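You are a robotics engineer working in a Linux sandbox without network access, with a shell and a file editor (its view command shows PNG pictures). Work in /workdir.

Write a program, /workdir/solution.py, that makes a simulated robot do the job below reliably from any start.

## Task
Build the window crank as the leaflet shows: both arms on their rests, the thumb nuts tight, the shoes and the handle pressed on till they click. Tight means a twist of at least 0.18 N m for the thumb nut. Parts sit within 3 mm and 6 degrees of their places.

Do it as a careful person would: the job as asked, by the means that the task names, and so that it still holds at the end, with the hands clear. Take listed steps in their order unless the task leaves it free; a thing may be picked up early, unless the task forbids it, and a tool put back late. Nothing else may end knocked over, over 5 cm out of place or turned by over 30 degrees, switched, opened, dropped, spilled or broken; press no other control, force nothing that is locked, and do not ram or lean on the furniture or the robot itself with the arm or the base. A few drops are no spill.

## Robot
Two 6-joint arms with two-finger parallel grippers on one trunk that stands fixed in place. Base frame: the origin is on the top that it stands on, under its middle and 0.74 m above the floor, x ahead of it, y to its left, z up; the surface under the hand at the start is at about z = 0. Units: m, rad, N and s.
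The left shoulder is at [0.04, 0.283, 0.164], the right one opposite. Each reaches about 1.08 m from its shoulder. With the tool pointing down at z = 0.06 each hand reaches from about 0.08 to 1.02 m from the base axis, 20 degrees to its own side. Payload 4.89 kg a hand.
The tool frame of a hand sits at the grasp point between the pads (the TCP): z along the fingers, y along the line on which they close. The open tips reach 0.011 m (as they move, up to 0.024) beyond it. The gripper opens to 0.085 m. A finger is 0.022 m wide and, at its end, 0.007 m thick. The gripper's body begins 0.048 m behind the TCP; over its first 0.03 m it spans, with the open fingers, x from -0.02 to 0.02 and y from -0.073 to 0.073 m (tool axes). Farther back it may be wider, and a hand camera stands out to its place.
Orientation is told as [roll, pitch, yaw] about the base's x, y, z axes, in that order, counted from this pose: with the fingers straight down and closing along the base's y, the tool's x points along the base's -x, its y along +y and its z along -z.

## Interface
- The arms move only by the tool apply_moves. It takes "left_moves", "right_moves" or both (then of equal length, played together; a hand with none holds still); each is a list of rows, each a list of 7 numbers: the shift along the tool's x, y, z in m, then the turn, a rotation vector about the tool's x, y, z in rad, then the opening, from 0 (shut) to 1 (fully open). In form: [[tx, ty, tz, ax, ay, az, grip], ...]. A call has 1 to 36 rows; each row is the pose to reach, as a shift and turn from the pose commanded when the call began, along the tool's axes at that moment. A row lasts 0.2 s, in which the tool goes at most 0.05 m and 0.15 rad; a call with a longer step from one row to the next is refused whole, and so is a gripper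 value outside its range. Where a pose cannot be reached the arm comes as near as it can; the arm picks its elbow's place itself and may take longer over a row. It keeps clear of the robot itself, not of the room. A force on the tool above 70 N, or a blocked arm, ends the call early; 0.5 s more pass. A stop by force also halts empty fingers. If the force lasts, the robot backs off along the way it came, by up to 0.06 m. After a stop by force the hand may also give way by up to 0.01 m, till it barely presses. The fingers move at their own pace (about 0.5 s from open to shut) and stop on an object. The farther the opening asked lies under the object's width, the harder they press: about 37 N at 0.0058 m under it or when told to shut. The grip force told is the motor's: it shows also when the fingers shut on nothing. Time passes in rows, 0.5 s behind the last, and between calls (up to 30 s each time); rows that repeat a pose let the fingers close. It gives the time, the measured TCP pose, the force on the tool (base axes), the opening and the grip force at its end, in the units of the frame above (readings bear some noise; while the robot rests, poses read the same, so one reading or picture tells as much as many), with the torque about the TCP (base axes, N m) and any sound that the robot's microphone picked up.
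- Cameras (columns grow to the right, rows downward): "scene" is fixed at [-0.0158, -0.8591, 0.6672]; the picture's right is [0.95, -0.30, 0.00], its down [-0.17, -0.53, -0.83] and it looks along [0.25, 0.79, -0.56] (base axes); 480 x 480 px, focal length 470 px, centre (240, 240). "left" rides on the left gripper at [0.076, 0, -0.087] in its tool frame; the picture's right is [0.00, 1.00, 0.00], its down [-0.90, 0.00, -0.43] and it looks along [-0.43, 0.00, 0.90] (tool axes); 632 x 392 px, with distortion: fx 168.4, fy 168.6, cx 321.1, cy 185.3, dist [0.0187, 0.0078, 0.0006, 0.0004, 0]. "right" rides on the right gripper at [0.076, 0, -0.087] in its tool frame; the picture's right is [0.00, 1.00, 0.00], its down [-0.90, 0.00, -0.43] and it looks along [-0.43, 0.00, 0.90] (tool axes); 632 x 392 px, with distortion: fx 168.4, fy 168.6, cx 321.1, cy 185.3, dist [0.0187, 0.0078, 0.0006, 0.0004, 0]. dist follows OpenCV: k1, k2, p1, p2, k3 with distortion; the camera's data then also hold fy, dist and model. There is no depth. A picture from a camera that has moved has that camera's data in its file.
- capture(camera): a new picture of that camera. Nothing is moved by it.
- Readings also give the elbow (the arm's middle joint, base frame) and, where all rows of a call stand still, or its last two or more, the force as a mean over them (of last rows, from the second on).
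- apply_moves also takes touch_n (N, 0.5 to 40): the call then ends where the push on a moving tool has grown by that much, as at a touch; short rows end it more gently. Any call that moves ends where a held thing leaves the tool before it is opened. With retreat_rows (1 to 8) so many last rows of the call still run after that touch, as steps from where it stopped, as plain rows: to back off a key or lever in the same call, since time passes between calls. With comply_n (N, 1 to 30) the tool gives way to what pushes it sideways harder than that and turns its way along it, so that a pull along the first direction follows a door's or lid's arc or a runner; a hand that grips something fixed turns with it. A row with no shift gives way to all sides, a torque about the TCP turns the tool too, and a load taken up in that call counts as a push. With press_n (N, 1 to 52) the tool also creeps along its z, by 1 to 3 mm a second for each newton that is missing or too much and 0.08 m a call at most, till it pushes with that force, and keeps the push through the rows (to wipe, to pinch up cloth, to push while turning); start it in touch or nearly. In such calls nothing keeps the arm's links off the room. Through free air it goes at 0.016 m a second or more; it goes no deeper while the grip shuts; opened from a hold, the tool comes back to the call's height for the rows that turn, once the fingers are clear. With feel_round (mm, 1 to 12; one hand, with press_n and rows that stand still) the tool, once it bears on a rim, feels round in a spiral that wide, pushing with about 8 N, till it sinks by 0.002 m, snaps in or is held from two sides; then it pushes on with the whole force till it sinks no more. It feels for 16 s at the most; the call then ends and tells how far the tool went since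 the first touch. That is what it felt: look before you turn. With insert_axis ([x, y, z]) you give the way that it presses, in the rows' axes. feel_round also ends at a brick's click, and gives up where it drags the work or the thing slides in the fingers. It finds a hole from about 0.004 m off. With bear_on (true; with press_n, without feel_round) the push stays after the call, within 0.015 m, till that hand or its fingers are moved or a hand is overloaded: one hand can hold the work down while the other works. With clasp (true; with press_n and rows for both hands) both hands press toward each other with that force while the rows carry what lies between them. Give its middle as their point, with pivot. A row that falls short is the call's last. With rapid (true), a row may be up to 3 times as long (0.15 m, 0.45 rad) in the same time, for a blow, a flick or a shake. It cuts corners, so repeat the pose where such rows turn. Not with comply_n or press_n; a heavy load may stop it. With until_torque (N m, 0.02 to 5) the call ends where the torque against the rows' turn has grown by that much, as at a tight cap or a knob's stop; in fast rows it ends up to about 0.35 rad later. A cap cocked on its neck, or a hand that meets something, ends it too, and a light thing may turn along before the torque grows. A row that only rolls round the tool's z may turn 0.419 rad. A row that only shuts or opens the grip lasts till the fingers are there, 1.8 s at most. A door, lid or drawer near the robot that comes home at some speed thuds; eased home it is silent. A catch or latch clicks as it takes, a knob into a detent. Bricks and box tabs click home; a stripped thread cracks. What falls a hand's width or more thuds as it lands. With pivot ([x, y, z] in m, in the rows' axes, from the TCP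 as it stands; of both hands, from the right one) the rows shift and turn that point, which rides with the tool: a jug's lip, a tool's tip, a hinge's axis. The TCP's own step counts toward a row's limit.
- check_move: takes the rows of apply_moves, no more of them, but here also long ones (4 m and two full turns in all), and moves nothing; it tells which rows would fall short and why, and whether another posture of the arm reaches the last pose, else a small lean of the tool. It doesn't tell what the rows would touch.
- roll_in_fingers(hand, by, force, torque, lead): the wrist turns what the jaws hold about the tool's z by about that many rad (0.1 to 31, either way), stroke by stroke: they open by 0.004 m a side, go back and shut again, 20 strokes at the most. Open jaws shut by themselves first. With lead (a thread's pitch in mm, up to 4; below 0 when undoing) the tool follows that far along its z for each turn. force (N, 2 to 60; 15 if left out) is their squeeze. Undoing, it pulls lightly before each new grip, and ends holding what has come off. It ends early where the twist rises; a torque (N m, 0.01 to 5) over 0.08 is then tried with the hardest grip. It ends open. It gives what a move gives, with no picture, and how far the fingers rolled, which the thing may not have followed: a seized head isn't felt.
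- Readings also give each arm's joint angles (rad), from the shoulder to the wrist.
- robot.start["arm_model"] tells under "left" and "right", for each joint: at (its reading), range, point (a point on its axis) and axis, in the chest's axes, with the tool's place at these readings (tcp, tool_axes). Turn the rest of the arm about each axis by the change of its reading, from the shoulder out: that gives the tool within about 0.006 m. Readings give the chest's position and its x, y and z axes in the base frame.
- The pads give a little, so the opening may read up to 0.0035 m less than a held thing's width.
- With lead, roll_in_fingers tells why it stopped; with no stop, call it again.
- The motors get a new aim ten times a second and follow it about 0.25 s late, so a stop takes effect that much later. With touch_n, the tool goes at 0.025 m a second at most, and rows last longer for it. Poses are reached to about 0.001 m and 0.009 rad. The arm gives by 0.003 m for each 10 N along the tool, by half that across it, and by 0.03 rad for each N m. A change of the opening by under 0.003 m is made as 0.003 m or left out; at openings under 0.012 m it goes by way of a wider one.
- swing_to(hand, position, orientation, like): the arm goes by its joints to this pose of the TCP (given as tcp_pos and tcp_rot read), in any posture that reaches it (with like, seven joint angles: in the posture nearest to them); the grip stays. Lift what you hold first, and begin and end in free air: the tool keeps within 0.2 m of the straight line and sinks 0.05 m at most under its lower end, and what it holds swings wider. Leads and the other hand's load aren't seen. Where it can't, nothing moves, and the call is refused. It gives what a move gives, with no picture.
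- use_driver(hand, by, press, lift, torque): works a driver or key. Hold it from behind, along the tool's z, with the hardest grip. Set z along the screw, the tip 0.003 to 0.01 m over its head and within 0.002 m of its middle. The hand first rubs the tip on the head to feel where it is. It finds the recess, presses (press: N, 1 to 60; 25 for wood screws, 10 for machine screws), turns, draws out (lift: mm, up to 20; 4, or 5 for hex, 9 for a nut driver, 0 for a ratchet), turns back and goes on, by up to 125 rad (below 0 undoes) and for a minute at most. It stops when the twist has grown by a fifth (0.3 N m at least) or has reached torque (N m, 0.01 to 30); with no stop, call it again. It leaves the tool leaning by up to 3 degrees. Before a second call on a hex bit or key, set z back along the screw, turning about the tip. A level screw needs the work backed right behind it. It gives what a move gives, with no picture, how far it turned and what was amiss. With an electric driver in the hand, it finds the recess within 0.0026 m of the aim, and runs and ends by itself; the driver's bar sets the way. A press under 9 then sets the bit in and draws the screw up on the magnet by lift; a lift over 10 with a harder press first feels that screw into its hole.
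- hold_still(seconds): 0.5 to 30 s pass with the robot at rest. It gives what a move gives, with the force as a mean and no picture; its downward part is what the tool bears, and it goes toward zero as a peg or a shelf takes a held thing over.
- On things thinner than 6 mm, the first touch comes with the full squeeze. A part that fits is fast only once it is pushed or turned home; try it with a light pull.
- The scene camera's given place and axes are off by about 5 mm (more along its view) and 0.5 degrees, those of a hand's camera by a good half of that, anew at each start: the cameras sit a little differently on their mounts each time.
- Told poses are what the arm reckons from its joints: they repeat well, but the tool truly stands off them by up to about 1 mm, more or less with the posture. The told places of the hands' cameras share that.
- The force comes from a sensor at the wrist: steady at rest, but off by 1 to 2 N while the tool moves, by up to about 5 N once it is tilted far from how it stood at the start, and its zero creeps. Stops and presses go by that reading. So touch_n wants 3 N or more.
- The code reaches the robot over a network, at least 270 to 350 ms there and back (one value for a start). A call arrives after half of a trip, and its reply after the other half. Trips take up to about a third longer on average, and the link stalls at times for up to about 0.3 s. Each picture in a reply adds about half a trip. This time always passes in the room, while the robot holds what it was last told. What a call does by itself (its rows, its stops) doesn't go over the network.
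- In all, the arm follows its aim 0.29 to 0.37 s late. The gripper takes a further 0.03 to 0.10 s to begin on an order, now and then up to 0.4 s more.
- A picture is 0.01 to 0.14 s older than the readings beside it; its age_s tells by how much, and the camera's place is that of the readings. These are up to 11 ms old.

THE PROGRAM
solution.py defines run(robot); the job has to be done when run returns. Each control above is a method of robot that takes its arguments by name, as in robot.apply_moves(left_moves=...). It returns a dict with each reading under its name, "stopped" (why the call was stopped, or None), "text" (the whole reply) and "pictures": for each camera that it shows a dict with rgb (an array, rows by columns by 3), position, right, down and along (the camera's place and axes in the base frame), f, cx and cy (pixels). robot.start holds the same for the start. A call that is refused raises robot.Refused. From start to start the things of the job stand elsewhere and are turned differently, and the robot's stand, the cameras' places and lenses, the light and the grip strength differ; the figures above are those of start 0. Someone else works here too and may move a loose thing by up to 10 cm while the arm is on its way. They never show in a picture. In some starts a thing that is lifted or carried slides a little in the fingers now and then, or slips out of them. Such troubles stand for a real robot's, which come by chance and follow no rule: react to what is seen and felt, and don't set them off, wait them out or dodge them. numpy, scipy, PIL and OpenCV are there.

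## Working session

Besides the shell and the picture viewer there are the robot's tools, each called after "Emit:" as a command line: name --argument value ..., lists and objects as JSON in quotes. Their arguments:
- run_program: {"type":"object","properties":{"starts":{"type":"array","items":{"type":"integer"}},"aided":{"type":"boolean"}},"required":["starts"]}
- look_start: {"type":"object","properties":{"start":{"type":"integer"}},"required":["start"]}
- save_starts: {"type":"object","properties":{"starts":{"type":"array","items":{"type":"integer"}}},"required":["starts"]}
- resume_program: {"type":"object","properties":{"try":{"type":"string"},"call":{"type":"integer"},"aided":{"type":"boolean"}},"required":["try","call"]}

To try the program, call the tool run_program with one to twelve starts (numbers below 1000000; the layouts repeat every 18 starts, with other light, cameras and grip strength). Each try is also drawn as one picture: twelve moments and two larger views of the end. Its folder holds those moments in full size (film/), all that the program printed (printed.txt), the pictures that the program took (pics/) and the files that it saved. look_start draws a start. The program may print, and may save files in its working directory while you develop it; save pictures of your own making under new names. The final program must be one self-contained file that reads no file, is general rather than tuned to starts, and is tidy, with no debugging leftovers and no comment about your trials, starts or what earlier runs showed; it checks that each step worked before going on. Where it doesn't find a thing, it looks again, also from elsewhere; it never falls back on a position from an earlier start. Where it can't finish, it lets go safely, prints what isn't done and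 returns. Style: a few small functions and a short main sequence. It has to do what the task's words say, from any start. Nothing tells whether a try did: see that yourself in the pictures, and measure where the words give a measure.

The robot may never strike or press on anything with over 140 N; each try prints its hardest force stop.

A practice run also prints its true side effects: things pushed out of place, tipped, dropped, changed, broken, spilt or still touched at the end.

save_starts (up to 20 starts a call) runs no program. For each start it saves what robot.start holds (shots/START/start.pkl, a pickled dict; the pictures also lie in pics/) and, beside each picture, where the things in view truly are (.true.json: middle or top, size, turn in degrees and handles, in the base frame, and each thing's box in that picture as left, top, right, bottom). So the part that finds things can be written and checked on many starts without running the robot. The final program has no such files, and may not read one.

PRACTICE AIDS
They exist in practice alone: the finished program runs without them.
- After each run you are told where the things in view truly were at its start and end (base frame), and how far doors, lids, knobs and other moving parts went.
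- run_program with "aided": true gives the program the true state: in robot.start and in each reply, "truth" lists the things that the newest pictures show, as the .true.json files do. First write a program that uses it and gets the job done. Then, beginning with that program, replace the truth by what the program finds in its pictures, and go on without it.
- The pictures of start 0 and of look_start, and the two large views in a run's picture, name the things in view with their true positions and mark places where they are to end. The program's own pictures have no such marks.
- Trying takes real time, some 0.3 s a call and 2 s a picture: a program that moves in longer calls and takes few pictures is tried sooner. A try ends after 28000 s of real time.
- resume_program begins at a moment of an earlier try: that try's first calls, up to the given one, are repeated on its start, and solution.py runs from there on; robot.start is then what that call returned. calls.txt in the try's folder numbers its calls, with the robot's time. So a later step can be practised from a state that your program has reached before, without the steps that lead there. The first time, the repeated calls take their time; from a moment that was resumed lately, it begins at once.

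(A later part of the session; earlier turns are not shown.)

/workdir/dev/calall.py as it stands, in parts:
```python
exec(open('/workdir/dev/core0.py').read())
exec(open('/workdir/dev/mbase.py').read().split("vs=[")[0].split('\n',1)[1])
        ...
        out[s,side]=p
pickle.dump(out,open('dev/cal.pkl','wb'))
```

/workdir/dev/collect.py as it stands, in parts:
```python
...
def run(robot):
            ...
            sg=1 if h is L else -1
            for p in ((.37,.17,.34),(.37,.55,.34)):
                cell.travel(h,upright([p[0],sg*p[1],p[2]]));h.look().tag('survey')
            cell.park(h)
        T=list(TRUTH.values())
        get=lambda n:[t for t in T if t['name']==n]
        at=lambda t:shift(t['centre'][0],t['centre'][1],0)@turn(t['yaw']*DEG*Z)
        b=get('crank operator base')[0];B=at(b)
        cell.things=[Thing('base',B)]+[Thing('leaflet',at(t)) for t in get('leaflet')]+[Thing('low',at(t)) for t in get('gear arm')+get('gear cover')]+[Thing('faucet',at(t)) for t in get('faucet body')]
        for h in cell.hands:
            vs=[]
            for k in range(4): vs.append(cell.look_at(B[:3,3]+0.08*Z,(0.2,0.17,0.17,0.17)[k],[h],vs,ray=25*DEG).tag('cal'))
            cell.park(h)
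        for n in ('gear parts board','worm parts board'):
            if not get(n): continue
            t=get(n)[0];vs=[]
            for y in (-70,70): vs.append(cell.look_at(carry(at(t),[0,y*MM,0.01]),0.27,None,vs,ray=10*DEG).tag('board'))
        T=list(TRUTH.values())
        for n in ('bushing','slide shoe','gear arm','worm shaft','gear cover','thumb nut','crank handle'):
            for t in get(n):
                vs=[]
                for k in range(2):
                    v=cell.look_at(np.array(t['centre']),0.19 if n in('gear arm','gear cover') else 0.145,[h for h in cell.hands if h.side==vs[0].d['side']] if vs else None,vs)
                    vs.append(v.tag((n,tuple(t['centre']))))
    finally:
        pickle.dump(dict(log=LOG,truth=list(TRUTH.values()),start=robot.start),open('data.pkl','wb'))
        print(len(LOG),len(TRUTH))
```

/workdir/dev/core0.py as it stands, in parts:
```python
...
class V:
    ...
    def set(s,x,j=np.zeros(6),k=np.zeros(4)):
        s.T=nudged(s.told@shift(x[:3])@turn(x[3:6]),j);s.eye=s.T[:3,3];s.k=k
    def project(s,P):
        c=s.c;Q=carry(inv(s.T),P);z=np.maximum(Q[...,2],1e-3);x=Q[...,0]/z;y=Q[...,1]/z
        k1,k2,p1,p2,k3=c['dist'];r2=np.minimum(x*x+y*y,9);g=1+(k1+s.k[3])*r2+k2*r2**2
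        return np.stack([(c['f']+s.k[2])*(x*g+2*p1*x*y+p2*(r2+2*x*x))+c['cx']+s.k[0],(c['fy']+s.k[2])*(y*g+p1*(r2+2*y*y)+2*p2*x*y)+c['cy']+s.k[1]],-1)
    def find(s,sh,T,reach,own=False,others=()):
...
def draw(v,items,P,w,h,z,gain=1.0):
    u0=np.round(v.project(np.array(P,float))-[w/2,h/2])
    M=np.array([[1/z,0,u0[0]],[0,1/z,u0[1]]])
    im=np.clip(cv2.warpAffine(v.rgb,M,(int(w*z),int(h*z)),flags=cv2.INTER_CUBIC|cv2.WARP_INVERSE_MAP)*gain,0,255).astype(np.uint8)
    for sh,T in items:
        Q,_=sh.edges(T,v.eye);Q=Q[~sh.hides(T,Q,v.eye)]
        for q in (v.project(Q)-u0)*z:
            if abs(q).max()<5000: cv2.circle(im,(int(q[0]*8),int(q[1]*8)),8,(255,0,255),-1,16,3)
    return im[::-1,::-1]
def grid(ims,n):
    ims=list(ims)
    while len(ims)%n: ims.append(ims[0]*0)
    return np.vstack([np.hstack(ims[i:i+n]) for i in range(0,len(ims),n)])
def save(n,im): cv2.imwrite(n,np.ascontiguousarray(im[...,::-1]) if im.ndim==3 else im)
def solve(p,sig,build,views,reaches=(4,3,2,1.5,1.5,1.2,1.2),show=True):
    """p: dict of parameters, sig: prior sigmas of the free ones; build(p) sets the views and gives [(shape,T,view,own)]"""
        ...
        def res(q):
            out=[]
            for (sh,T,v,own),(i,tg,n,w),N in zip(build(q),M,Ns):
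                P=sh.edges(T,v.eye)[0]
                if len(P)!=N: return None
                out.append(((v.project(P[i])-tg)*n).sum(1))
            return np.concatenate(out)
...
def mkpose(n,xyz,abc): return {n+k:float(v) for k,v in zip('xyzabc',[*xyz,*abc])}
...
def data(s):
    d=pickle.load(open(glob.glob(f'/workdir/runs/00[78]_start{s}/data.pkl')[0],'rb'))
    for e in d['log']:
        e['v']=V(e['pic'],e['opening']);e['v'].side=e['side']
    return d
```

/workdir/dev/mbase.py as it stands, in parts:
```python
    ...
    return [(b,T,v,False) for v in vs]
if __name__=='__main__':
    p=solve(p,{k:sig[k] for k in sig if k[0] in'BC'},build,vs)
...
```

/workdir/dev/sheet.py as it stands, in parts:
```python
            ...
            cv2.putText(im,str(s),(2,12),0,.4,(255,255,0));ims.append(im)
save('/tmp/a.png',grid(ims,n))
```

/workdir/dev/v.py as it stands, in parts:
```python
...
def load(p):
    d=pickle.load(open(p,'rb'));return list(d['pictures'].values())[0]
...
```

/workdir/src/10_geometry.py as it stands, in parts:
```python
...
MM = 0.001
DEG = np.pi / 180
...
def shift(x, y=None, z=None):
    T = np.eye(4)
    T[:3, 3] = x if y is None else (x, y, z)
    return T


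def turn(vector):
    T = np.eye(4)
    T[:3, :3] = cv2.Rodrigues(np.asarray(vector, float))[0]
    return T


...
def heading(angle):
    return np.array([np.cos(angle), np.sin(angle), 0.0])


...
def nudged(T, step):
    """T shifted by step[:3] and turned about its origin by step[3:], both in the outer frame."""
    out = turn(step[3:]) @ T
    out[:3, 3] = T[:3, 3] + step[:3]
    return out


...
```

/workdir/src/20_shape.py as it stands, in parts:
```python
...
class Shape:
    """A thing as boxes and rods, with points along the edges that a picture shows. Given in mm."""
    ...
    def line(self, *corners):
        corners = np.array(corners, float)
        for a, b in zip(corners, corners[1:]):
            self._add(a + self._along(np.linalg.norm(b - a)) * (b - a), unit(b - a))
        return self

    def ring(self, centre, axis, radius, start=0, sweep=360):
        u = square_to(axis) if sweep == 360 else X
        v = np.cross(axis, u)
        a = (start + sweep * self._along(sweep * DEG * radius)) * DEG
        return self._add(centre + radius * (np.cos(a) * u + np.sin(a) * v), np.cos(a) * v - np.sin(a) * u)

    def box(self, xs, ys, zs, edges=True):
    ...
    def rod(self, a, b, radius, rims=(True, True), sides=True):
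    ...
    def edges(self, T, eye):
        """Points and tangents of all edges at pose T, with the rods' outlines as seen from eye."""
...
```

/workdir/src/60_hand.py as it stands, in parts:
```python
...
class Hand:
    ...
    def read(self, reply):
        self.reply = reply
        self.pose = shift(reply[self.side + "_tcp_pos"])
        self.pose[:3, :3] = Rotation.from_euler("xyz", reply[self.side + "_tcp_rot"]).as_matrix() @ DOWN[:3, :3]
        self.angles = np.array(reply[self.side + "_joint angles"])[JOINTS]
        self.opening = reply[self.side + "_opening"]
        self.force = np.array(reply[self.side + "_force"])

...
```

```bash
cd /workdir && cat > dev/mparts.py <<'E'
exec(open('/workdir/dev/core0.py').read())
import sys
CAL=pickle.load(open('dev/cal.pkl','rb'))
def cdata(s):
    d=data(s)
    for e in d['log']:
        p=CAL[s,e['side']];e['v'].set(np.array([p['C'+k]*(MM if k in'xyz' else DEG) for k in 'xyzabc']),k=np.array([-.5,-.5,0,0]))
    return d
def arm(p):
    s=Shape();t=p['t'];w=p['w']
    s.rod((0,0,0),(0,0,t),p['R'],(False,False),False).ring((0,0,t),Z,p['R'],35,45).ring((0,0,t),Z,p['R'],-80,45).ring((0,0,t),Z,p['h'])
    s.box((0,p['L']),(-w,w),(0,t),False).ring((p['L'],0,t),Z,w,-90,180)
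    for k in(-1,1):
        s.line((p['n'],k*w,t),(p['L'],k*w,t)).line((20,k*p['w2'],t),(p['n'],k*w,t))
    s.rod((p['px'],0,t),(p['px'],0,14),p['pr'],(False,True))
    return s
def worm(p):
    s=Shape()
    s.rod((0,-p['a'],0),(0,p['a'],0),p['R'],(True,True),True).rod((0,p['a'],0),(0,p['b'],0),p['r'],(False,True)).rod((0,-p['a'],0),(0,-p['c'],0),p['r2'],(False,True))
    return s
def handle(p):
    s=Shape()
    s.rod((0,0,0),(0,p['hl'],0),p['hr']).ring((0,0,0),Y,p['sr'])
    s.box((p['hr'],p['ax']),(p['a0'],p['a1']),(-p['aw'],p['aw']))
    s.rod((p['kx'],p['k0'],0),(p['kx'],p['k1'],0),p['kr'],(False,False)).rod((p['kx'],p['k1'],0),(p['kx'],p['k2'],0),p['kr2'],(False,True),False)
    return s
def cover(p):
    s=Shape().box((-p['a'],p['a']),(-p['b'],p['b']),(-p['t'],0))
    for k in(-1,1): s.ring((k*p['x'],0,0),Z,p['h'])
    return s
def nut(p):
    return Shape(1).rod((0,0,p['c']),(0,0,p['H']),p['R']).rod((0,0,0),(0,0,p['c']),p['r'],(True,False)).ring((0,0,p['H']),Z,p['h']).ring((0,0,0),Z,p['h2'])
def bush(p): return Shape(1).rod((0,0,0),(0,0,p['H']),p['R']).ring((0,0,p['H']),Z,p['h']).ring((0,0,0),Z,p['h'])
def shoe(p): return Shape(1).rod((0,0,0),(0,0,p['H']),p['R']).ring((0,0,0),Z,p['h'])
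K={'gear arm':(arm,dict(t=4,w=8,R=20,h=4.3,L=127,n=36,w2=11,px=127,pr=3.2),lambda t:[shift(t['centre'][0],t['centre'][1],.021)@turn((t['yaw']+a)*DEG*Z)@shift(-.057,0,0) for a in(0,180)]),
'worm shaft':(worm,dict(a=25,R=7.5,b=35,r=4.5,c=67,r2=4.5),lambda t:[shift(t['centre'])@turn((t['yaw']+a)*DEG*Z)@shift(0,.016,0) for a in(0,90,180,270)]),
'crank handle':(handle,dict(hl=23,hr=9.3,sr=5.5,ax=58,a0=16,a1=22,aw=6,kx=53,k0=26,k1=42,k2=46,kr=9.5,kr2=7),lambda t:[shift(t['centre'])@turn((t['yaw']+a)*DEG*Z)@turn(b*DEG*Y)@shift(-.0265,-.023,0) for a in(0,90,180,270) for b in(0,180)]),
'gear cover':(cover,dict(a=56,b=29,t=8,x=31.5,h=4.5),lambda t:[shift(t['centre'])@turn((t['yaw'])*DEG*Z)@turn(t['tilt']*DEG*heading(a*DEG))@shift(0,0,.009) for a in range(0,360,30 if t['tilt'] else 360)]),
}
for n,f,q in (('thumb nut',nut,dict(c=6,H=17,R=12.3,r=6.5,h=3.8,h2=4)),('bushing',bush,dict(H=12,R=10.5,h=4.3)),('slide shoe',shoe,dict(H=14,R=9,h=4.5))):
    K[n]=(f,q,lambda t,q=q:[shift(t['centre'])@turn(b*DEG*heading(a*DEG))@shift(0,0,-q['H']/2e3) for a in range(0,360,20 if t['tilt'] else 360) for b in ([t['tilt']] if t['tilt'] else [0,180])])
def score(sh,T,vs):
    o=[]
    for v in vs:
        i,tg,n,w=v.find(sh,T,1.2);r=((v.project(sh.edges(T,v.eye)[0][i])-tg)*n).sum(1);o.append(w*np.exp(-(r/.6)**2))
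    return np.concatenate(o).mean()
if __name__=='__main__':
    name=sys.argv[1];f,q,init=K[name];W,H,z,ncol=map(float,sys.argv[2:6]);res=[];ims=[]
    for s in map(int,sys.argv[6:]):
        d=cdata(s)
        for t in d['truth']:
            vs=[e['v'] for e in d['log'] if e['tag']==(name,tuple(t['centre']))]
            if t['name']!=name or not vs: continue
            sh=f(q);c=[]
            for T0 in init(t):
                p=mkpose('P',(0,0,0),(0,0,0));ps=lambda p,T0=T0:nudged(T0,np.array([p['P'+k]*(MM if k in'xyz' else DEG) for k in 'xyzabc']))
                sg=dict(Px=2,Py=2,Pz=.6,Pc=2,Pa=.3+t['tilt']%90/5,Pb=.3+t['tilt']%90/5)
                p=solve(p,sg,lambda p:[(sh,ps(p),v,False) for v in vs],vs,(4,2.5,1.5),False);c.append((score(sh,ps(p),vs),p,ps))
            sc,p,ps=max(c,key=lambda c:c[0])
            p=solve(dict(p,**q),dict(sg,**{k:1.5 for k in q}),lambda p:[(f(p),ps(p),v,False) for v in vs],vs,(2.5,2,1.5,1.2,1.2),False)
            print(s,t['tilt'],round(sc,2),round(score(f(p),ps(p),vs),2),' '.join(f'{k}={p[k]:.1f}' for k in p));res.append([p[k] for k in q])
            ims+=[draw(v,[(f(p),ps(p))],t['centre'],W,H,z,min(2,110/np.median(v.rgb[:200]))) for v in vs]
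    print({k:round(float(x),2) for k,x in zip(q,np.median(res,0))})
    save('/tmp/a.png',grid(ims[:int(ncol)*int(900//(H*z))],int(ncol)))
E
python3 dev/mparts.py 'gear arm' 170 150 3 3 19 21 27 29 30 35
```

```text
19 0 0.64 0.8 Px=1.2 Py=0.3 Pz=-0.2 Pa=0.5 Pb=-0.0 Pc=0.4 t=4.2 w=8.2 R=22.2 h=4.1 L=126.9 n=35.7 w2=11.7 px=126.5 pr=2.9
19 0 0.65 0.8 Px=1.0 Py=0.5 Pz=-0.5 Pa=0.5 Pb=0.1 Pc=0.4 t=4.2 w=8.2 R=22.1 h=4.1 L=126.9 n=35.2 w2=11.6 px=126.6 pr=2.8
21 0 0.7 0.84 Px=0.0 Py=0.0 Pz=0.9 Pa=0.2 Pb=0.9 Pc=0.4 t=3.9 w=8.1 R=22.2 h=4.2 L=126.9 n=35.3 w2=11.7 px=126.5 pr=2.7
21 0 0.64 0.79 Px=0.0 Py=0.3 Pz=-0.1 Pa=-0.2 Pb=0.0 Pc=0.3 t=4.1 w=8.2 R=22.2 h=4.1 L=127.0 n=35.6 w2=11.7 px=126.5 pr=2.8
27 0 0.59 0.73 Px=0.1 Py=-0.6 Pz=-1.0 Pa=0.2 Pb=0.2 Pc=-0.2 t=3.6 w=8.2 R=22.2 h=4.2 L=127.0 n=35.7 w2=11.7 px=126.5 pr=2.4
27 0 0.61 0.82 Px=-0.4 Py=-0.7 Pz=-1.1 Pa=0.4 Pb=-0.3 Pc=-0.1 t=3.3 w=8.3 R=22.4 h=4.1 L=127.3 n=34.9 w2=11.9 px=126.5 pr=2.7
29 0 0.56 0.79 Px=0.3 Py=-0.7 Pz=-1.0 Pa=0.5 Pb=-0.1 Pc=-0.4 t=4.1 w=8.4 R=22.3 h=4.0 L=127.0 n=35.1 w2=12.1 px=126.7 pr=2.9
29 0 0.58 0.78 Px=0.1 Py=-0.5 Pz=-0.9 Pa=0.5 Pb=-0.0 Pc=-0.3 t=4.2 w=8.3 R=22.2 h=4.0 L=126.9 n=35.4 w2=11.9 px=126.6 pr=2.9
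30 0 0.62 0.79 Px=-1.2 Py=-0.5 Pz=0.1 Pa=-0.2 Pb=-0.1 Pc=-0.1 t=4.4 w=8.2 R=22.1 h=4.1 L=126.7 n=35.4 w2=11.8 px=125.3 pr=3.9
30 0 0.63 0.8 Px=-1.6 Py=0.1 Pz=0.4 Pa=-0.3 Pb=-0.0 Pc=-0.1 t=4.4 w=8.2 R=22.1 h=4.0 L=126.6 n=35.4 w2=11.8 px=126.2 pr=2.7
35 0 0.65 0.83 Px=-0.4 Py=0.8 Pz=-0.5 Pa=0.5 Pb=-0.1 Pc=-0.0 t=4.2 w=8.3 R=22.3 h=4.1 L=127.2 n=35.2 w2=11.8 px=126.8 pr=2.9
35 0 0.66 0.82 Px=-0.4 Py=0.6 Pz=-0.2 Pa=0.4 Pb=-0.1 Pc=0.0 t=4.2 w=8.3 R=22.3 h=4.0 L=126.9 n=35.0 w2=11.8 px=126.7 pr=2.8
{'t': 4.18, 'w': 8.24, 'R': 22.22, 'h': 4.09, 'L': 126.94, 'n': 35.31, 'w2': 11.79, 'px': 126.54, 'pr': 2.83}
```

View /tmp/a.png

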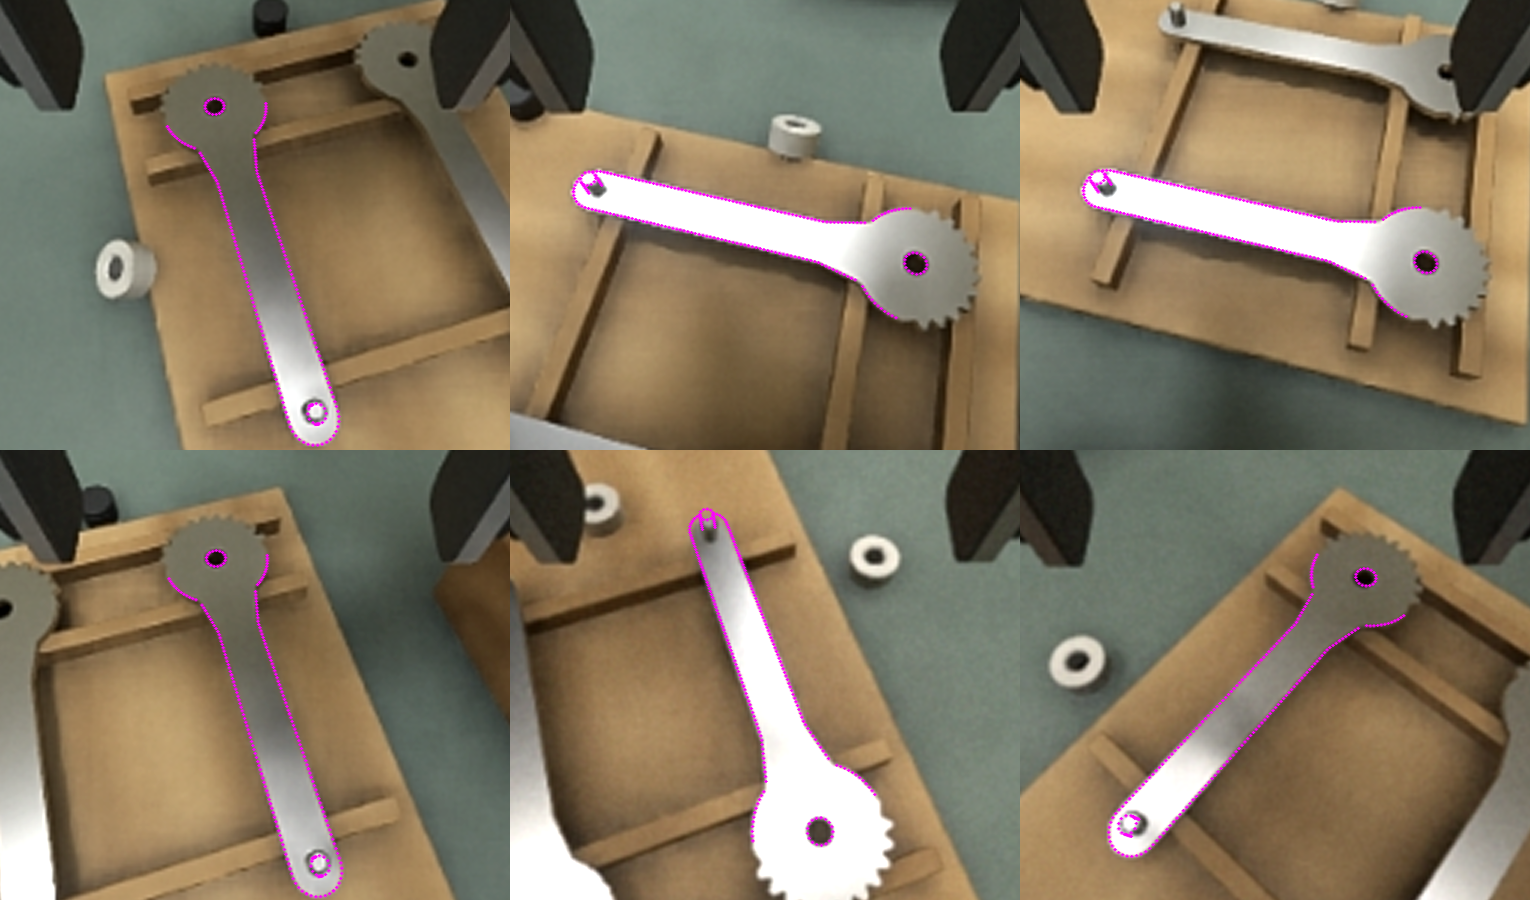

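```bash
cd /workdir && (python3 dev/mparts.py 'worm shaft' 150 110 3 3 19 21 22 25 27 29 30 35; cp /tmp/a.png /tmp/b.png; python3 dev/mparts.py 'crank handle' 110 100 4 3 19 20 21 22 27 29 30 35; cp /tmp/a.png /tmp/c.png;  python3 dev/mparts.py 'gear cover' 140 120 2.5 4 19 20 21 22 32 34 35)
```

```text
19 90 0.23 0.39 Px=-1.1 Py=0.2 Pz=0.4 Pa=0.0 Pb=0.1 Pc=-1.1 a=24.3 R=8.1 b=35.3 r=5.4 c=64.6 r2=3.1
21 90 0.22 0.33 Px=-0.7 Py=0.0 Pz=-0.7 Pa=-0.0 Pb=0.1 Pc=1.2 a=24.6 R=7.7 b=35.3 r=4.6 c=65.2 r2=3.3
22 90 0.23 0.32 Px=-1.2 Py=-0.4 Pz=-1.5 Pa=-0.0 Pb=-0.4 Pc=0.1 a=24.8 R=7.9 b=34.9 r=5.3 c=65.7 r2=3.4
25 90 0.26 0.4 Px=-1.1 Py=0.2 Pz=-1.2 Pa=-0.0 Pb=-1.6 Pc=-0.4 a=24.4 R=8.2 b=35.4 r=5.1 c=66.2 r2=3.4
27 90 0.24 0.3 Px=-0.4 Py=-0.4 Pz=-2.2 Pa=-0.0 Pb=-0.2 Pc=-1.4 a=24.9 R=7.9 b=34.7 r=3.4 c=65.5 r2=3.8
29 90 0.23 0.38 Px=-1.3 Py=0.0 Pz=-1.6 Pa=-0.0 Pb=-1.0 Pc=-0.8 a=24.6 R=8.0 b=35.6 r=5.1 c=65.7 r2=3.2
30 90 0.23 0.33 Px=-2.1 Py=-0.7 Pz=-1.3 Pa=-0.0 Pb=-0.2 Pc=-0.8 a=24.7 R=7.9 b=35.0 r=5.9 c=65.7 r2=2.8
35 90 0.26 0.35 Px=-1.3 Py=0.1 Pz=-2.5 Pa=-0.0 Pb=-0.7 Pc=0.7 a=24.9 R=8.0 b=34.7 r=2.5 c=65.9 r2=3.4
{'a': 24.69, 'R': 7.96, 'b': 35.14, 'r': 5.14, 'c': 65.71, 'r2': 3.31}
19 90 0.09 0.11 Px=-1.6 Py=-0.8 Pz=1.3 Pa=0.1 Pb=-0.1 Pc=-1.2 hl=22.3 hr=8.9 sr=5.7 ax=59.4 a0=16.9 a1=23.4 aw=6.7 kx=54.3 k0=26.0 k1=42.0 k2=47.1 kr=10.0 kr2=7.3
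20 90 0.09 0.11 Px=-1.1 Py=-0.7 Pz=0.7 Pa=-0.1 Pb=-0.0 Pc=-1.3 hl=22.8 hr=10.0 sr=4.7 ax=59.5 a0=15.9 a1=22.5 aw=5.9 kx=54.2 k0=26.0 k1=42.0 k2=46.2 kr=10.2 kr2=6.6
21 90 0.09 0.11 Px=1.5 Py=-1.4 Pz=0.4 Pa=-0.0 Pb=-0.0 Pc=-0.5 hl=21.7 hr=8.1 sr=5.5 ax=58.8 a0=16.2 a1=22.1 aw=6.6 kx=54.7 k0=26.0 k1=42.0 k2=47.0 kr=9.7 kr2=6.2
22 90 0.08 0.1 Px=0.6 Py=-0.2 Pz=0.0 Pa=0.0 Pb=-0.0 Pc=0.6 hl=23.3 hr=8.9 sr=5.5 ax=58.8 a0=15.9 a1=21.8 aw=3.8 kx=53.4 k0=26.0 k1=42.0 k2=45.1 kr=9.3 kr2=7.0
27 90 0.09 0.12 Px=-1.6 Py=1.9 Pz=0.9 Pa=-0.1 Pb=0.1 Pc=7.1 hl=21.1 hr=8.6 sr=5.4 ax=58.4 a0=17.2 a1=23.2 aw=4.9 kx=52.9 k0=26.0 k1=42.0 k2=46.3 kr=9.5 kr2=6.8
29 90 0.24 0.7 Px=-6.7 Py=9.2 Pz=0.6 Pa=-0.2 Pb=-0.1 Pc=20.3 hl=20.5 hr=8.6 sr=4.1 ax=58.0 a0=18.3 a1=18.6 aw=13.1 kx=52.6 k0=26.0 k1=42.0 k2=50.9 kr=8.8 kr2=9.0
30 90 0.1 0.11 Px=-1.8 Py=0.1 Pz=1.0 Pa=0.1 Pb=0.0 Pc=-0.6 hl=23.3 hr=9.6 sr=4.3 ax=57.7 a0=16.0 a1=21.5 aw=5.5 kx=53.4 k0=26.0 k1=42.0 k2=45.8 kr=9.8 kr2=7.0
35 90 0.12 0.17 Px=-0.4 Py=-3.9 Pz=-0.4 Pa=0.0 Pb=-0.1 Pc=5.1 hl=22.4 hr=10.1 sr=5.5 ax=61.8 a0=16.9 a1=22.3 aw=5.7 kx=53.4 k0=26.0 k1=42.0 k2=45.6 kr=10.9 kr2=6.2
{'hl': 22.37, 'hr': 8.9, 'sr': 5.46, 'ax': 58.83, 'a0': 16.53, 'a1': 22.21, 'aw': 5.78, 'kx': 53.39, 'k0': 26.0, 'k1': 42.0, 'k2': 46.29, 'kr': 9.76, 'kr2': 6.87}
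19 0 0.74 0.85 Px=0.6 Py=-0.2 Pz=-0.6 Pa=0.1 Pb=-0.3 Pc=0.3 a=56.2 b=29.0 t=2.3 x=31.6 h=4.7
20 19 0.71 0.8 Px=2.7 Py=-0.5 Pz=-1.4 Pa=5.8 Pb=14.2 Pc=1.7 a=56.3 b=29.3 t=8.4 x=31.7 h=4.3
21 0 0.66 0.83 Px=-0.2 Py=0.4 Pz=-1.4 Pa=0.0 Pb=-0.9 Pc=0.1 a=56.4 b=29.5 t=0.1 x=31.5 h=4.5
22 0 0.73 0.86 Px=-0.1 Py=-0.3 Pz=-0.3 Pa=0.1 Pb=0.0 Pc=0.7 a=56.2 b=29.1 t=0.1 x=31.5 h=4.5
32 8 0.62 0.84 Px=-0.3 Py=0.5 Pz=-1.0 Pa=0.3 Pb=-0.3 Pc=0.2 a=56.5 b=29.3 t=0.1 x=31.5 h=4.5
34 19 0.67 0.69 Px=-0.4 Py=0.0 Pz=-0.4 Pa=-0.9 Pb=-3.2 Pc=0.4 a=56.2 b=28.8 t=9.3 x=31.6 h=4.6
35 8 0.73 0.79 Px=0.7 Py=1.4 Pz=-1.0 Pa=-8.1 Pb=8.5 Pc=1.4 a=56.2 b=29.2 t=3.9 x=31.6 h=4.4
{'a': 56.23, 'b': 29.15, 't': 2.31, 'x': 31.58, 'h': 4.5}
```

View /tmp/b.png

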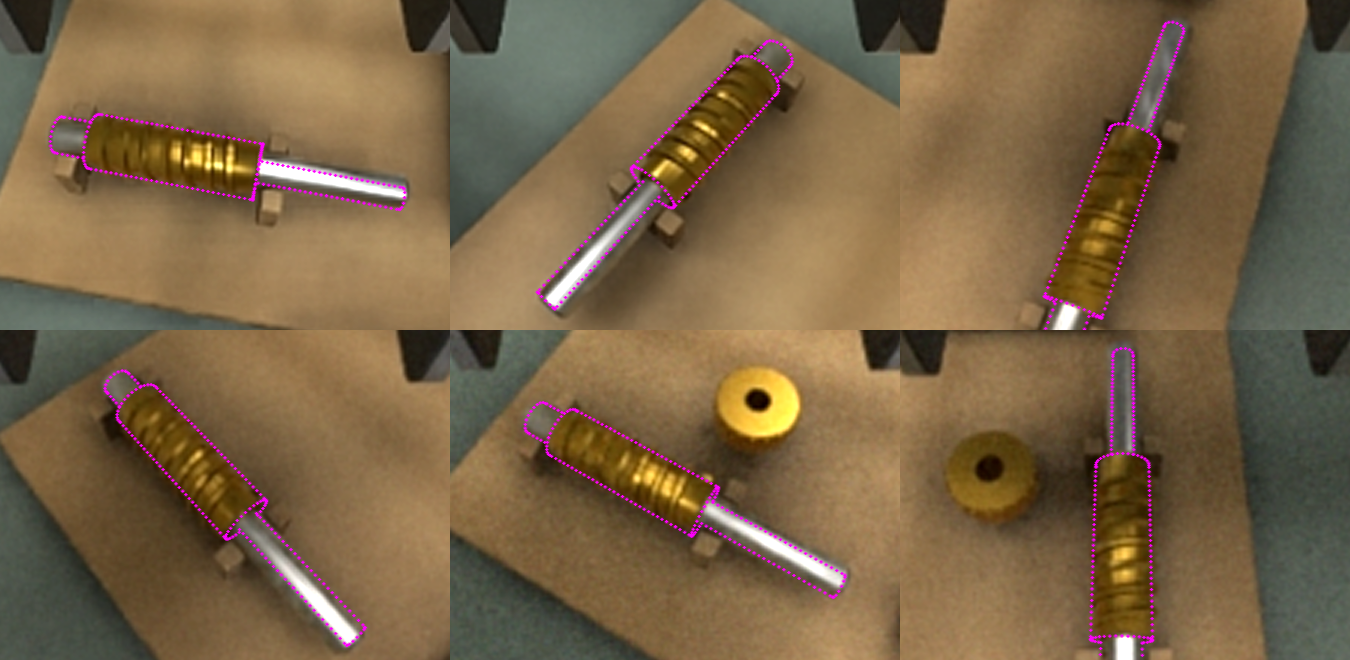

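View /tmp/c.png

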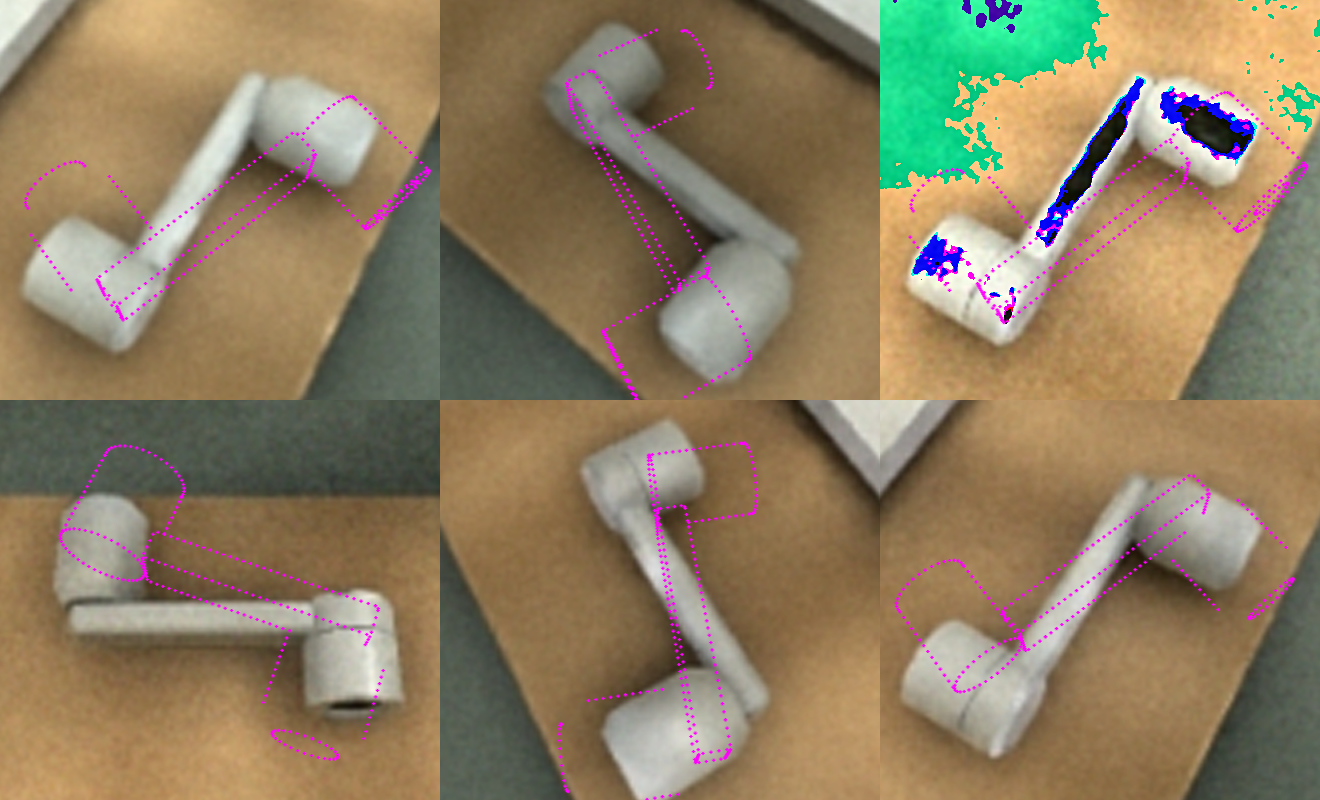

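```bash
cd /workdir && python3 - <<'E'
import re
s=open('dev/mparts.py').read()
s=s.replace("for a in(0,90,180,270) for b in(0,180)]","for a in range(0,360,10) for b in(180,0)]")
s=s.replace("d=data(s)\n","d=data(s)\n    if sys.argv[1]=='worm shaft':\n        for e in d['log']: e['v'].gx[...,0]*=.15;e['v'].gy[...,0]*=.15;e['v'].gx*=2;e['v'].gy*=2\n")
s=s.replace("(4,2.5,1.5),False)","(6,4,2.5,1.5),False)").replace("min(2,110/np.median(v.rgb[:200]))","float(min(2,110/np.median(v.rgb[:200])))")
s=s.replace(".rod((0,-p['a'],0),(0,-p['c'],0),p['r2'],(False,True))",".rod((0,-p['a'],0),(0,-45,0),p['r2'],(False,False)).rod((0,-52,0),(0,-p['c'],0),p['r3'],(False,True))").replace("r2=4.5)","r2=4.8,r3=4.5)").replace("r=4.5,c=67","r=5,c=66.5")
open('dev/mparts.py','w').write(s)
s=open('dev/core0.py').read()
s=s.replace("cv2.WARP_INVERSE_MAP)*gain","cv2.WARP_INVERSE_MAP)*float(gain)")
open('dev/core0.py','w').write(s)
E
(python3 dev/mparts.py 'worm shaft' 150 110 3 3 19 21 22 25 27 29 30 35; cp /tmp/a.png /tmp/b.png; python3 dev/mparts.py 'crank handle' 110 100 4 3 19 20 21 22 27 30 35; cp /tmp/a.png /tmp/c.png; for n in 'thumb nut' bushing 'slide shoe'; do python3 dev/mparts.py "$n" 40 40 5 8 19 21 25 27 30 | cut -c1-150; cp /tmp/a.png "/tmp/${n// /_}.png"; done )
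```

```text
19 90 0.31 0.39 Px=-0.8 Py=-0.4 Pz=-0.8 Pa=0.0 Pb=-0.0 Pc=0.3 a=24.5 R=7.8 b=36.0 r=4.7 c=65.3 r2=5.0 r3=4.7
21 90 0.28 0.39 Px=-0.7 Py=0.2 Pz=-1.4 Pa=-0.0 Pb=-0.0 Pc=0.1 a=24.6 R=7.5 b=35.8 r=6.0 c=65.8 r2=3.7 r3=4.1
22 90 0.29 0.36 Px=-1.2 Py=-0.1 Pz=-1.1 Pa=0.0 Pb=-0.1 Pc=0.7 a=24.6 R=7.6 b=35.3 r=5.6 c=66.2 r2=3.8 r3=4.3
25 90 0.3 0.39 Px=-1.2 Py=-0.0 Pz=-1.2 Pa=0.0 Pb=-0.2 Pc=0.4 a=24.3 R=7.9 b=35.8 r=5.1 c=65.8 r2=5.3 r3=4.2
27 90 0.32 0.37 Px=-0.5 Py=-0.4 Pz=-1.9 Pa=-0.0 Pb=-0.3 Pc=-0.6 a=24.8 R=7.7 b=35.6 r=5.0 c=65.9 r2=4.7 r3=4.8
29 90 0.3 0.39 Px=-0.7 Py=-0.2 Pz=-2.8 Pa=-0.0 Pb=-0.2 Pc=0.0 a=24.7 R=7.2 b=35.9 r=5.4 c=66.4 r2=4.3 r3=4.9
30 90 0.29 0.36 Px=-2.1 Py=-0.7 Pz=-0.6 Pa=0.0 Pb=0.4 Pc=-0.6 a=24.6 R=7.6 b=36.1 r=5.1 c=65.7 r2=4.9 r3=4.5
35 90 0.31 0.44 Px=-1.3 Py=0.0 Pz=-1.9 Pa=-0.0 Pb=-0.2 Pc=0.7 a=24.6 R=7.7 b=35.4 r=4.4 c=66.0 r2=3.6 r3=3.9
{'a': 24.61, 'R': 7.65, 'b': 35.81, 'r': 5.08, 'c': 65.85, 'r2': 4.48, 'r3': 4.39}
19 90 0.39 0.55 Px=0.6 Py=2.2 Pz=0.1 Pa=0.1 Pb=-0.7 Pc=0.4 hl=22.1 hr=9.3 sr=5.5 ax=57.6 a0=15.0 a1=21.0 aw=4.5 kx=53.2 k0=26.0 k1=42.0 k2=46.1 kr=9.5 kr2=5.8
20 90 0.36 0.53 Px=5.7 Py=-3.2 Pz=-1.4 Pa=0.2 Pb=-0.2 Pc=-10.2 hl=22.0 hr=9.4 sr=8.5 ax=57.7 a0=15.2 a1=21.4 aw=4.8 kx=53.6 k0=26.0 k1=42.0 k2=46.2 kr=9.5 kr2=7.9
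21 90 0.37 0.61 Px=-4.6 Py=6.4 Pz=-0.3 Pa=-0.2 Pb=-0.5 Pc=11.1 hl=22.1 hr=9.3 sr=5.5 ax=57.5 a0=14.1 a1=21.8 aw=0.5 kx=53.0 k0=26.0 k1=42.0 k2=46.2 kr=9.5 kr2=7.0
22 90 0.42 0.48 Px=-4.9 Py=4.9 Pz=0.3 Pa=-0.3 Pb=-0.7 Pc=11.1 hl=22.5 hr=9.4 sr=5.5 ax=57.3 a0=15.3 a1=21.6 aw=4.9 kx=53.0 k0=26.0 k1=42.0 k2=46.5 kr=9.4 kr2=6.1
27 90 0.34 0.51 Px=5.3 Py=-3.2 Pz=-0.8 Pa=-0.0 Pb=-0.2 Pc=-9.6 hl=21.6 hr=9.4 sr=7.5 ax=57.4 a0=15.2 a1=21.1 aw=4.6 kx=53.0 k0=26.0 k1=42.0 k2=46.1 kr=9.4 kr2=7.0
30 90 0.45 0.59 Px=0.0 Py=1.3 Pz=0.1 Pa=0.0 Pb=0.3 Pc=0.2 hl=21.8 hr=9.4 sr=5.5 ax=57.5 a0=15.3 a1=21.3 aw=4.3 kx=52.9 k0=26.0 k1=42.0 k2=46.6 kr=9.4 kr2=6.3
35 90 0.34 0.5 Px=5.3 Py=-3.3 Pz=-0.8 Pa=0.3 Pb=-0.1 Pc=-10.3 hl=21.8 hr=9.4 sr=6.8 ax=58.3 a0=15.1 a1=21.0 aw=4.6 kx=53.2 k0=26.0 k1=42.0 k2=46.1 kr=9.5 kr2=7.6
{'hl': 22.0, 'hr': 9.36, 'sr': 5.5, 'ax': 57.49, 'a0': 15.16, 'a1': 21.32, 'aw': 4.56, 'kx': 53.04, 'k0': 26.0, 'k1': 42.0, 'k2': 46.23, 'kr': 9.45, 'kr2': 6.99}
19 0 0.42 0.54 Px=0.5 Py=-0.5 Pz=-0.4 Pa=-0.1 Pb=0.0 Pc=-0.0 c=5.6 H=16.2 R=12.8 r=6.5 h=4.2 h2=4.0
19 11 0.4 0.59 Px=0.9 Py=-0.9 Pz=-0.2 Pa=-5.5 Pb=-3.3 Pc=-0.7 c=5.5 H=16.5 R=13.0 r=4.9 h=4.1 h2=4.0
21 0 0.37 0.51 Px=0.4 Py=0.8 Pz=0.4 Pa=-0.0 Pb=0.1 Pc=-0.0 c=7.4 H=15.5 R=13.1 r=6.5 h=4.2 h2=4.0
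21 0 0.31 0.44 Px=0.2 Py=1.0 Pz=0.7 Pa=0.1 Pb=-0.1 Pc=-0.0 c=9.8 H=15.2 R=12.9 r=6.5 h=4.1 h2=4.0
25 0 0.39 0.72 Px=0.3 Py=-0.3 Pz=0.6 Pa=-0.0 Pb=-0.2 Pc=-0.0 c=13.1 H=14.7 R=13.0 r=6.5 h=4.1 h2=4.0
25 90 0.46 0.56 Px=-2.1 Py=-0.7 Pz=-1.0 Pa=-0.1 Pb=-0.0 Pc=-11.4 c=6.2 H=16.7 R=12.9 r=6.8 h=3.8 h2=6.4
27 0 0.47 0.55 Px=0.4 Py=-0.2 Pz=-0.5 Pa=-0.0 Pb=-0.0 Pc=0.0 c=5.8 H=16.5 R=12.8 r=6.5 h=4.2 h2=4.0
27 52 0.41 0.54 Px=3.2 Py=-0.6 Pz=-0.4 Pa=-5.3 Pb=-31.2 Pc=1.3 c=6.6 H=16.9 R=12.9 r=7.2 h=4.2 h2=4.0
30 90 0.33 0.36 Px=-0.9 Py=-0.9 Pz=0.1 Pa=0.3 Pb=0.0 Pc=1.3 c=6.3 H=17.3 R=12.6 r=6.7 h=4.4 h2=2.3
30 0 0.44 0.67 Px=0.0 Py=0.6 Pz=1.7 Pa=0.2 Pb=-0.1 Pc=-0.0 c=12.0 H=15.2 R=12.8 r=6.5 h=4.0 h2=4.0
{'c': 6.47, 'H': 16.34, 'R': 12.87, 'r': 6.5, 'h': 4.14, 'h2': 4.0}
19 0 0.42 0.65 Px=-0.1 Py=1.1 Pz=-0.4 Pa=-0.1 Pb=0.2 Pc=-0.0 H=11.9 R=11.0 h=4.5
19 38 0.55 0.65 Px=-2.3 Py=1.5 Pz=1.4 Pa=0.6 Pb=17.8 Pc=-0.8 H=11.0 R=10.7 h=3.9
21 0 0.57 0.66 Px=-0.1 Py=0.6 Pz=-0.2 Pa=0.4 Pb=0.1 Pc=0.0 H=12.5 R=10.8 h=4.5
21 0 0.51 0.66 Px=0.4 Py=-0.5 Pz=-1.4 Pa=-0.0 Pb=-0.2 Pc=-0.0 H=12.1 R=10.8 h=4.6
25 0 0.48 0.62 Px=0.2 Py=0.7 Pz=-0.4 Pa=0.1 Pb=0.2 Pc=-0.0 H=12.2 R=10.9 h=4.7
25 0 0.5 0.68 Px=0.6 Py=0.1 Pz=0.0 Pa=0.5 Pb=-0.2 Pc=0.0 H=12.0 R=10.9 h=4.6
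27 0 0.72 0.76 Px=-0.0 Py=-0.3 Pz=-0.2 Pa=0.2 Pb=0.5 Pc=0.0 H=11.8 R=10.7 h=4.4
27 0 0.56 0.65 Px=-0.0 Py=0.0 Pz=-0.4 Pa=0.2 Pb=-0.3 Pc=-0.0 H=12.2 R=10.8 h=4.4
30 0 0.47 0.71 Px=-0.6 Py=1.1 Pz=0.4 Pa=0.2 Pb=0.1 Pc=-0.0 H=11.7 R=10.9 h=4.6
30 0 0.47 0.66 Px=-0.8 Py=0.8 Pz=0.7 Pa=-0.1 Pb=0.3 Pc=-0.0 H=12.0 R=10.9 h=4.6
{'H': 12.01, 'R': 10.84, 'h': 4.55}
19 0 0.54 0.61 Px=0.8 Py=0.0 Pz=0.4 Pa=-0.1 Pb=-0.1 Pc=0.0 H=12.9 R=8.8 h=4.5
19 0 0.56 0.6 Px=1.0 Py=-0.2 Pz=-0.1 Pa=0.1 Pb=-0.2 Pc=0.0 H=12.7 R=9.0 h=4.5
21 0 0.5 0.58 Px=-0.4 Py=0.4 Pz=0.7 Pa=-0.2 Pb=0.0 Pc=-0.0 H=12.2 R=9.1 h=4.5
21 86 0.59 0.62 Px=0.3 Py=-0.7 Pz=-0.4 Pa=-53.2 Pb=-4.4 Pc=-7.4 H=14.0 R=8.8 h=4.5
25 0 0.57 0.63 Px=0.2 Py=0.4 Pz=-0.1 Pa=0.0 Pb=-0.1 Pc=-0.0 H=13.0 R=8.9 h=4.5
25 180 0.52 0.55 Px=0.1 Py=0.2 Pz=-0.5 Pa=-0.0 Pb=0.1 Pc=-0.0 H=12.8 R=9.0 h=4.5
27 0 0.51 0.58 Px=-0.3 Py=-0.4 Pz=-0.8 Pa=-0.2 Pb=-0.1 Pc=-0.0 H=13.3 R=8.9 h=4.5
27 0 0.57 0.63 Px=0.2 Py=0.3 Pz=-0.0 Pa=0.1 Pb=-0.1 Pc=0.0 H=12.0 R=9.1 h=4.5
30 0 0.57 0.6 Px=-0.4 Py=1.0 Pz=1.4 Pa=-0.2 Pb=-0.0 Pc=-0.0 H=13.2 R=8.9 h=4.5
30 0 0.59 0.68 Px=-0.1 Py=0.2 Pz=0.6 Pa=-0.0 Pb=-0.1 Pc=0.0 H=13.1 R=8.9 h=4.5
{'H': 12.94, 'R': 8.92, 'h': 4.5}
```

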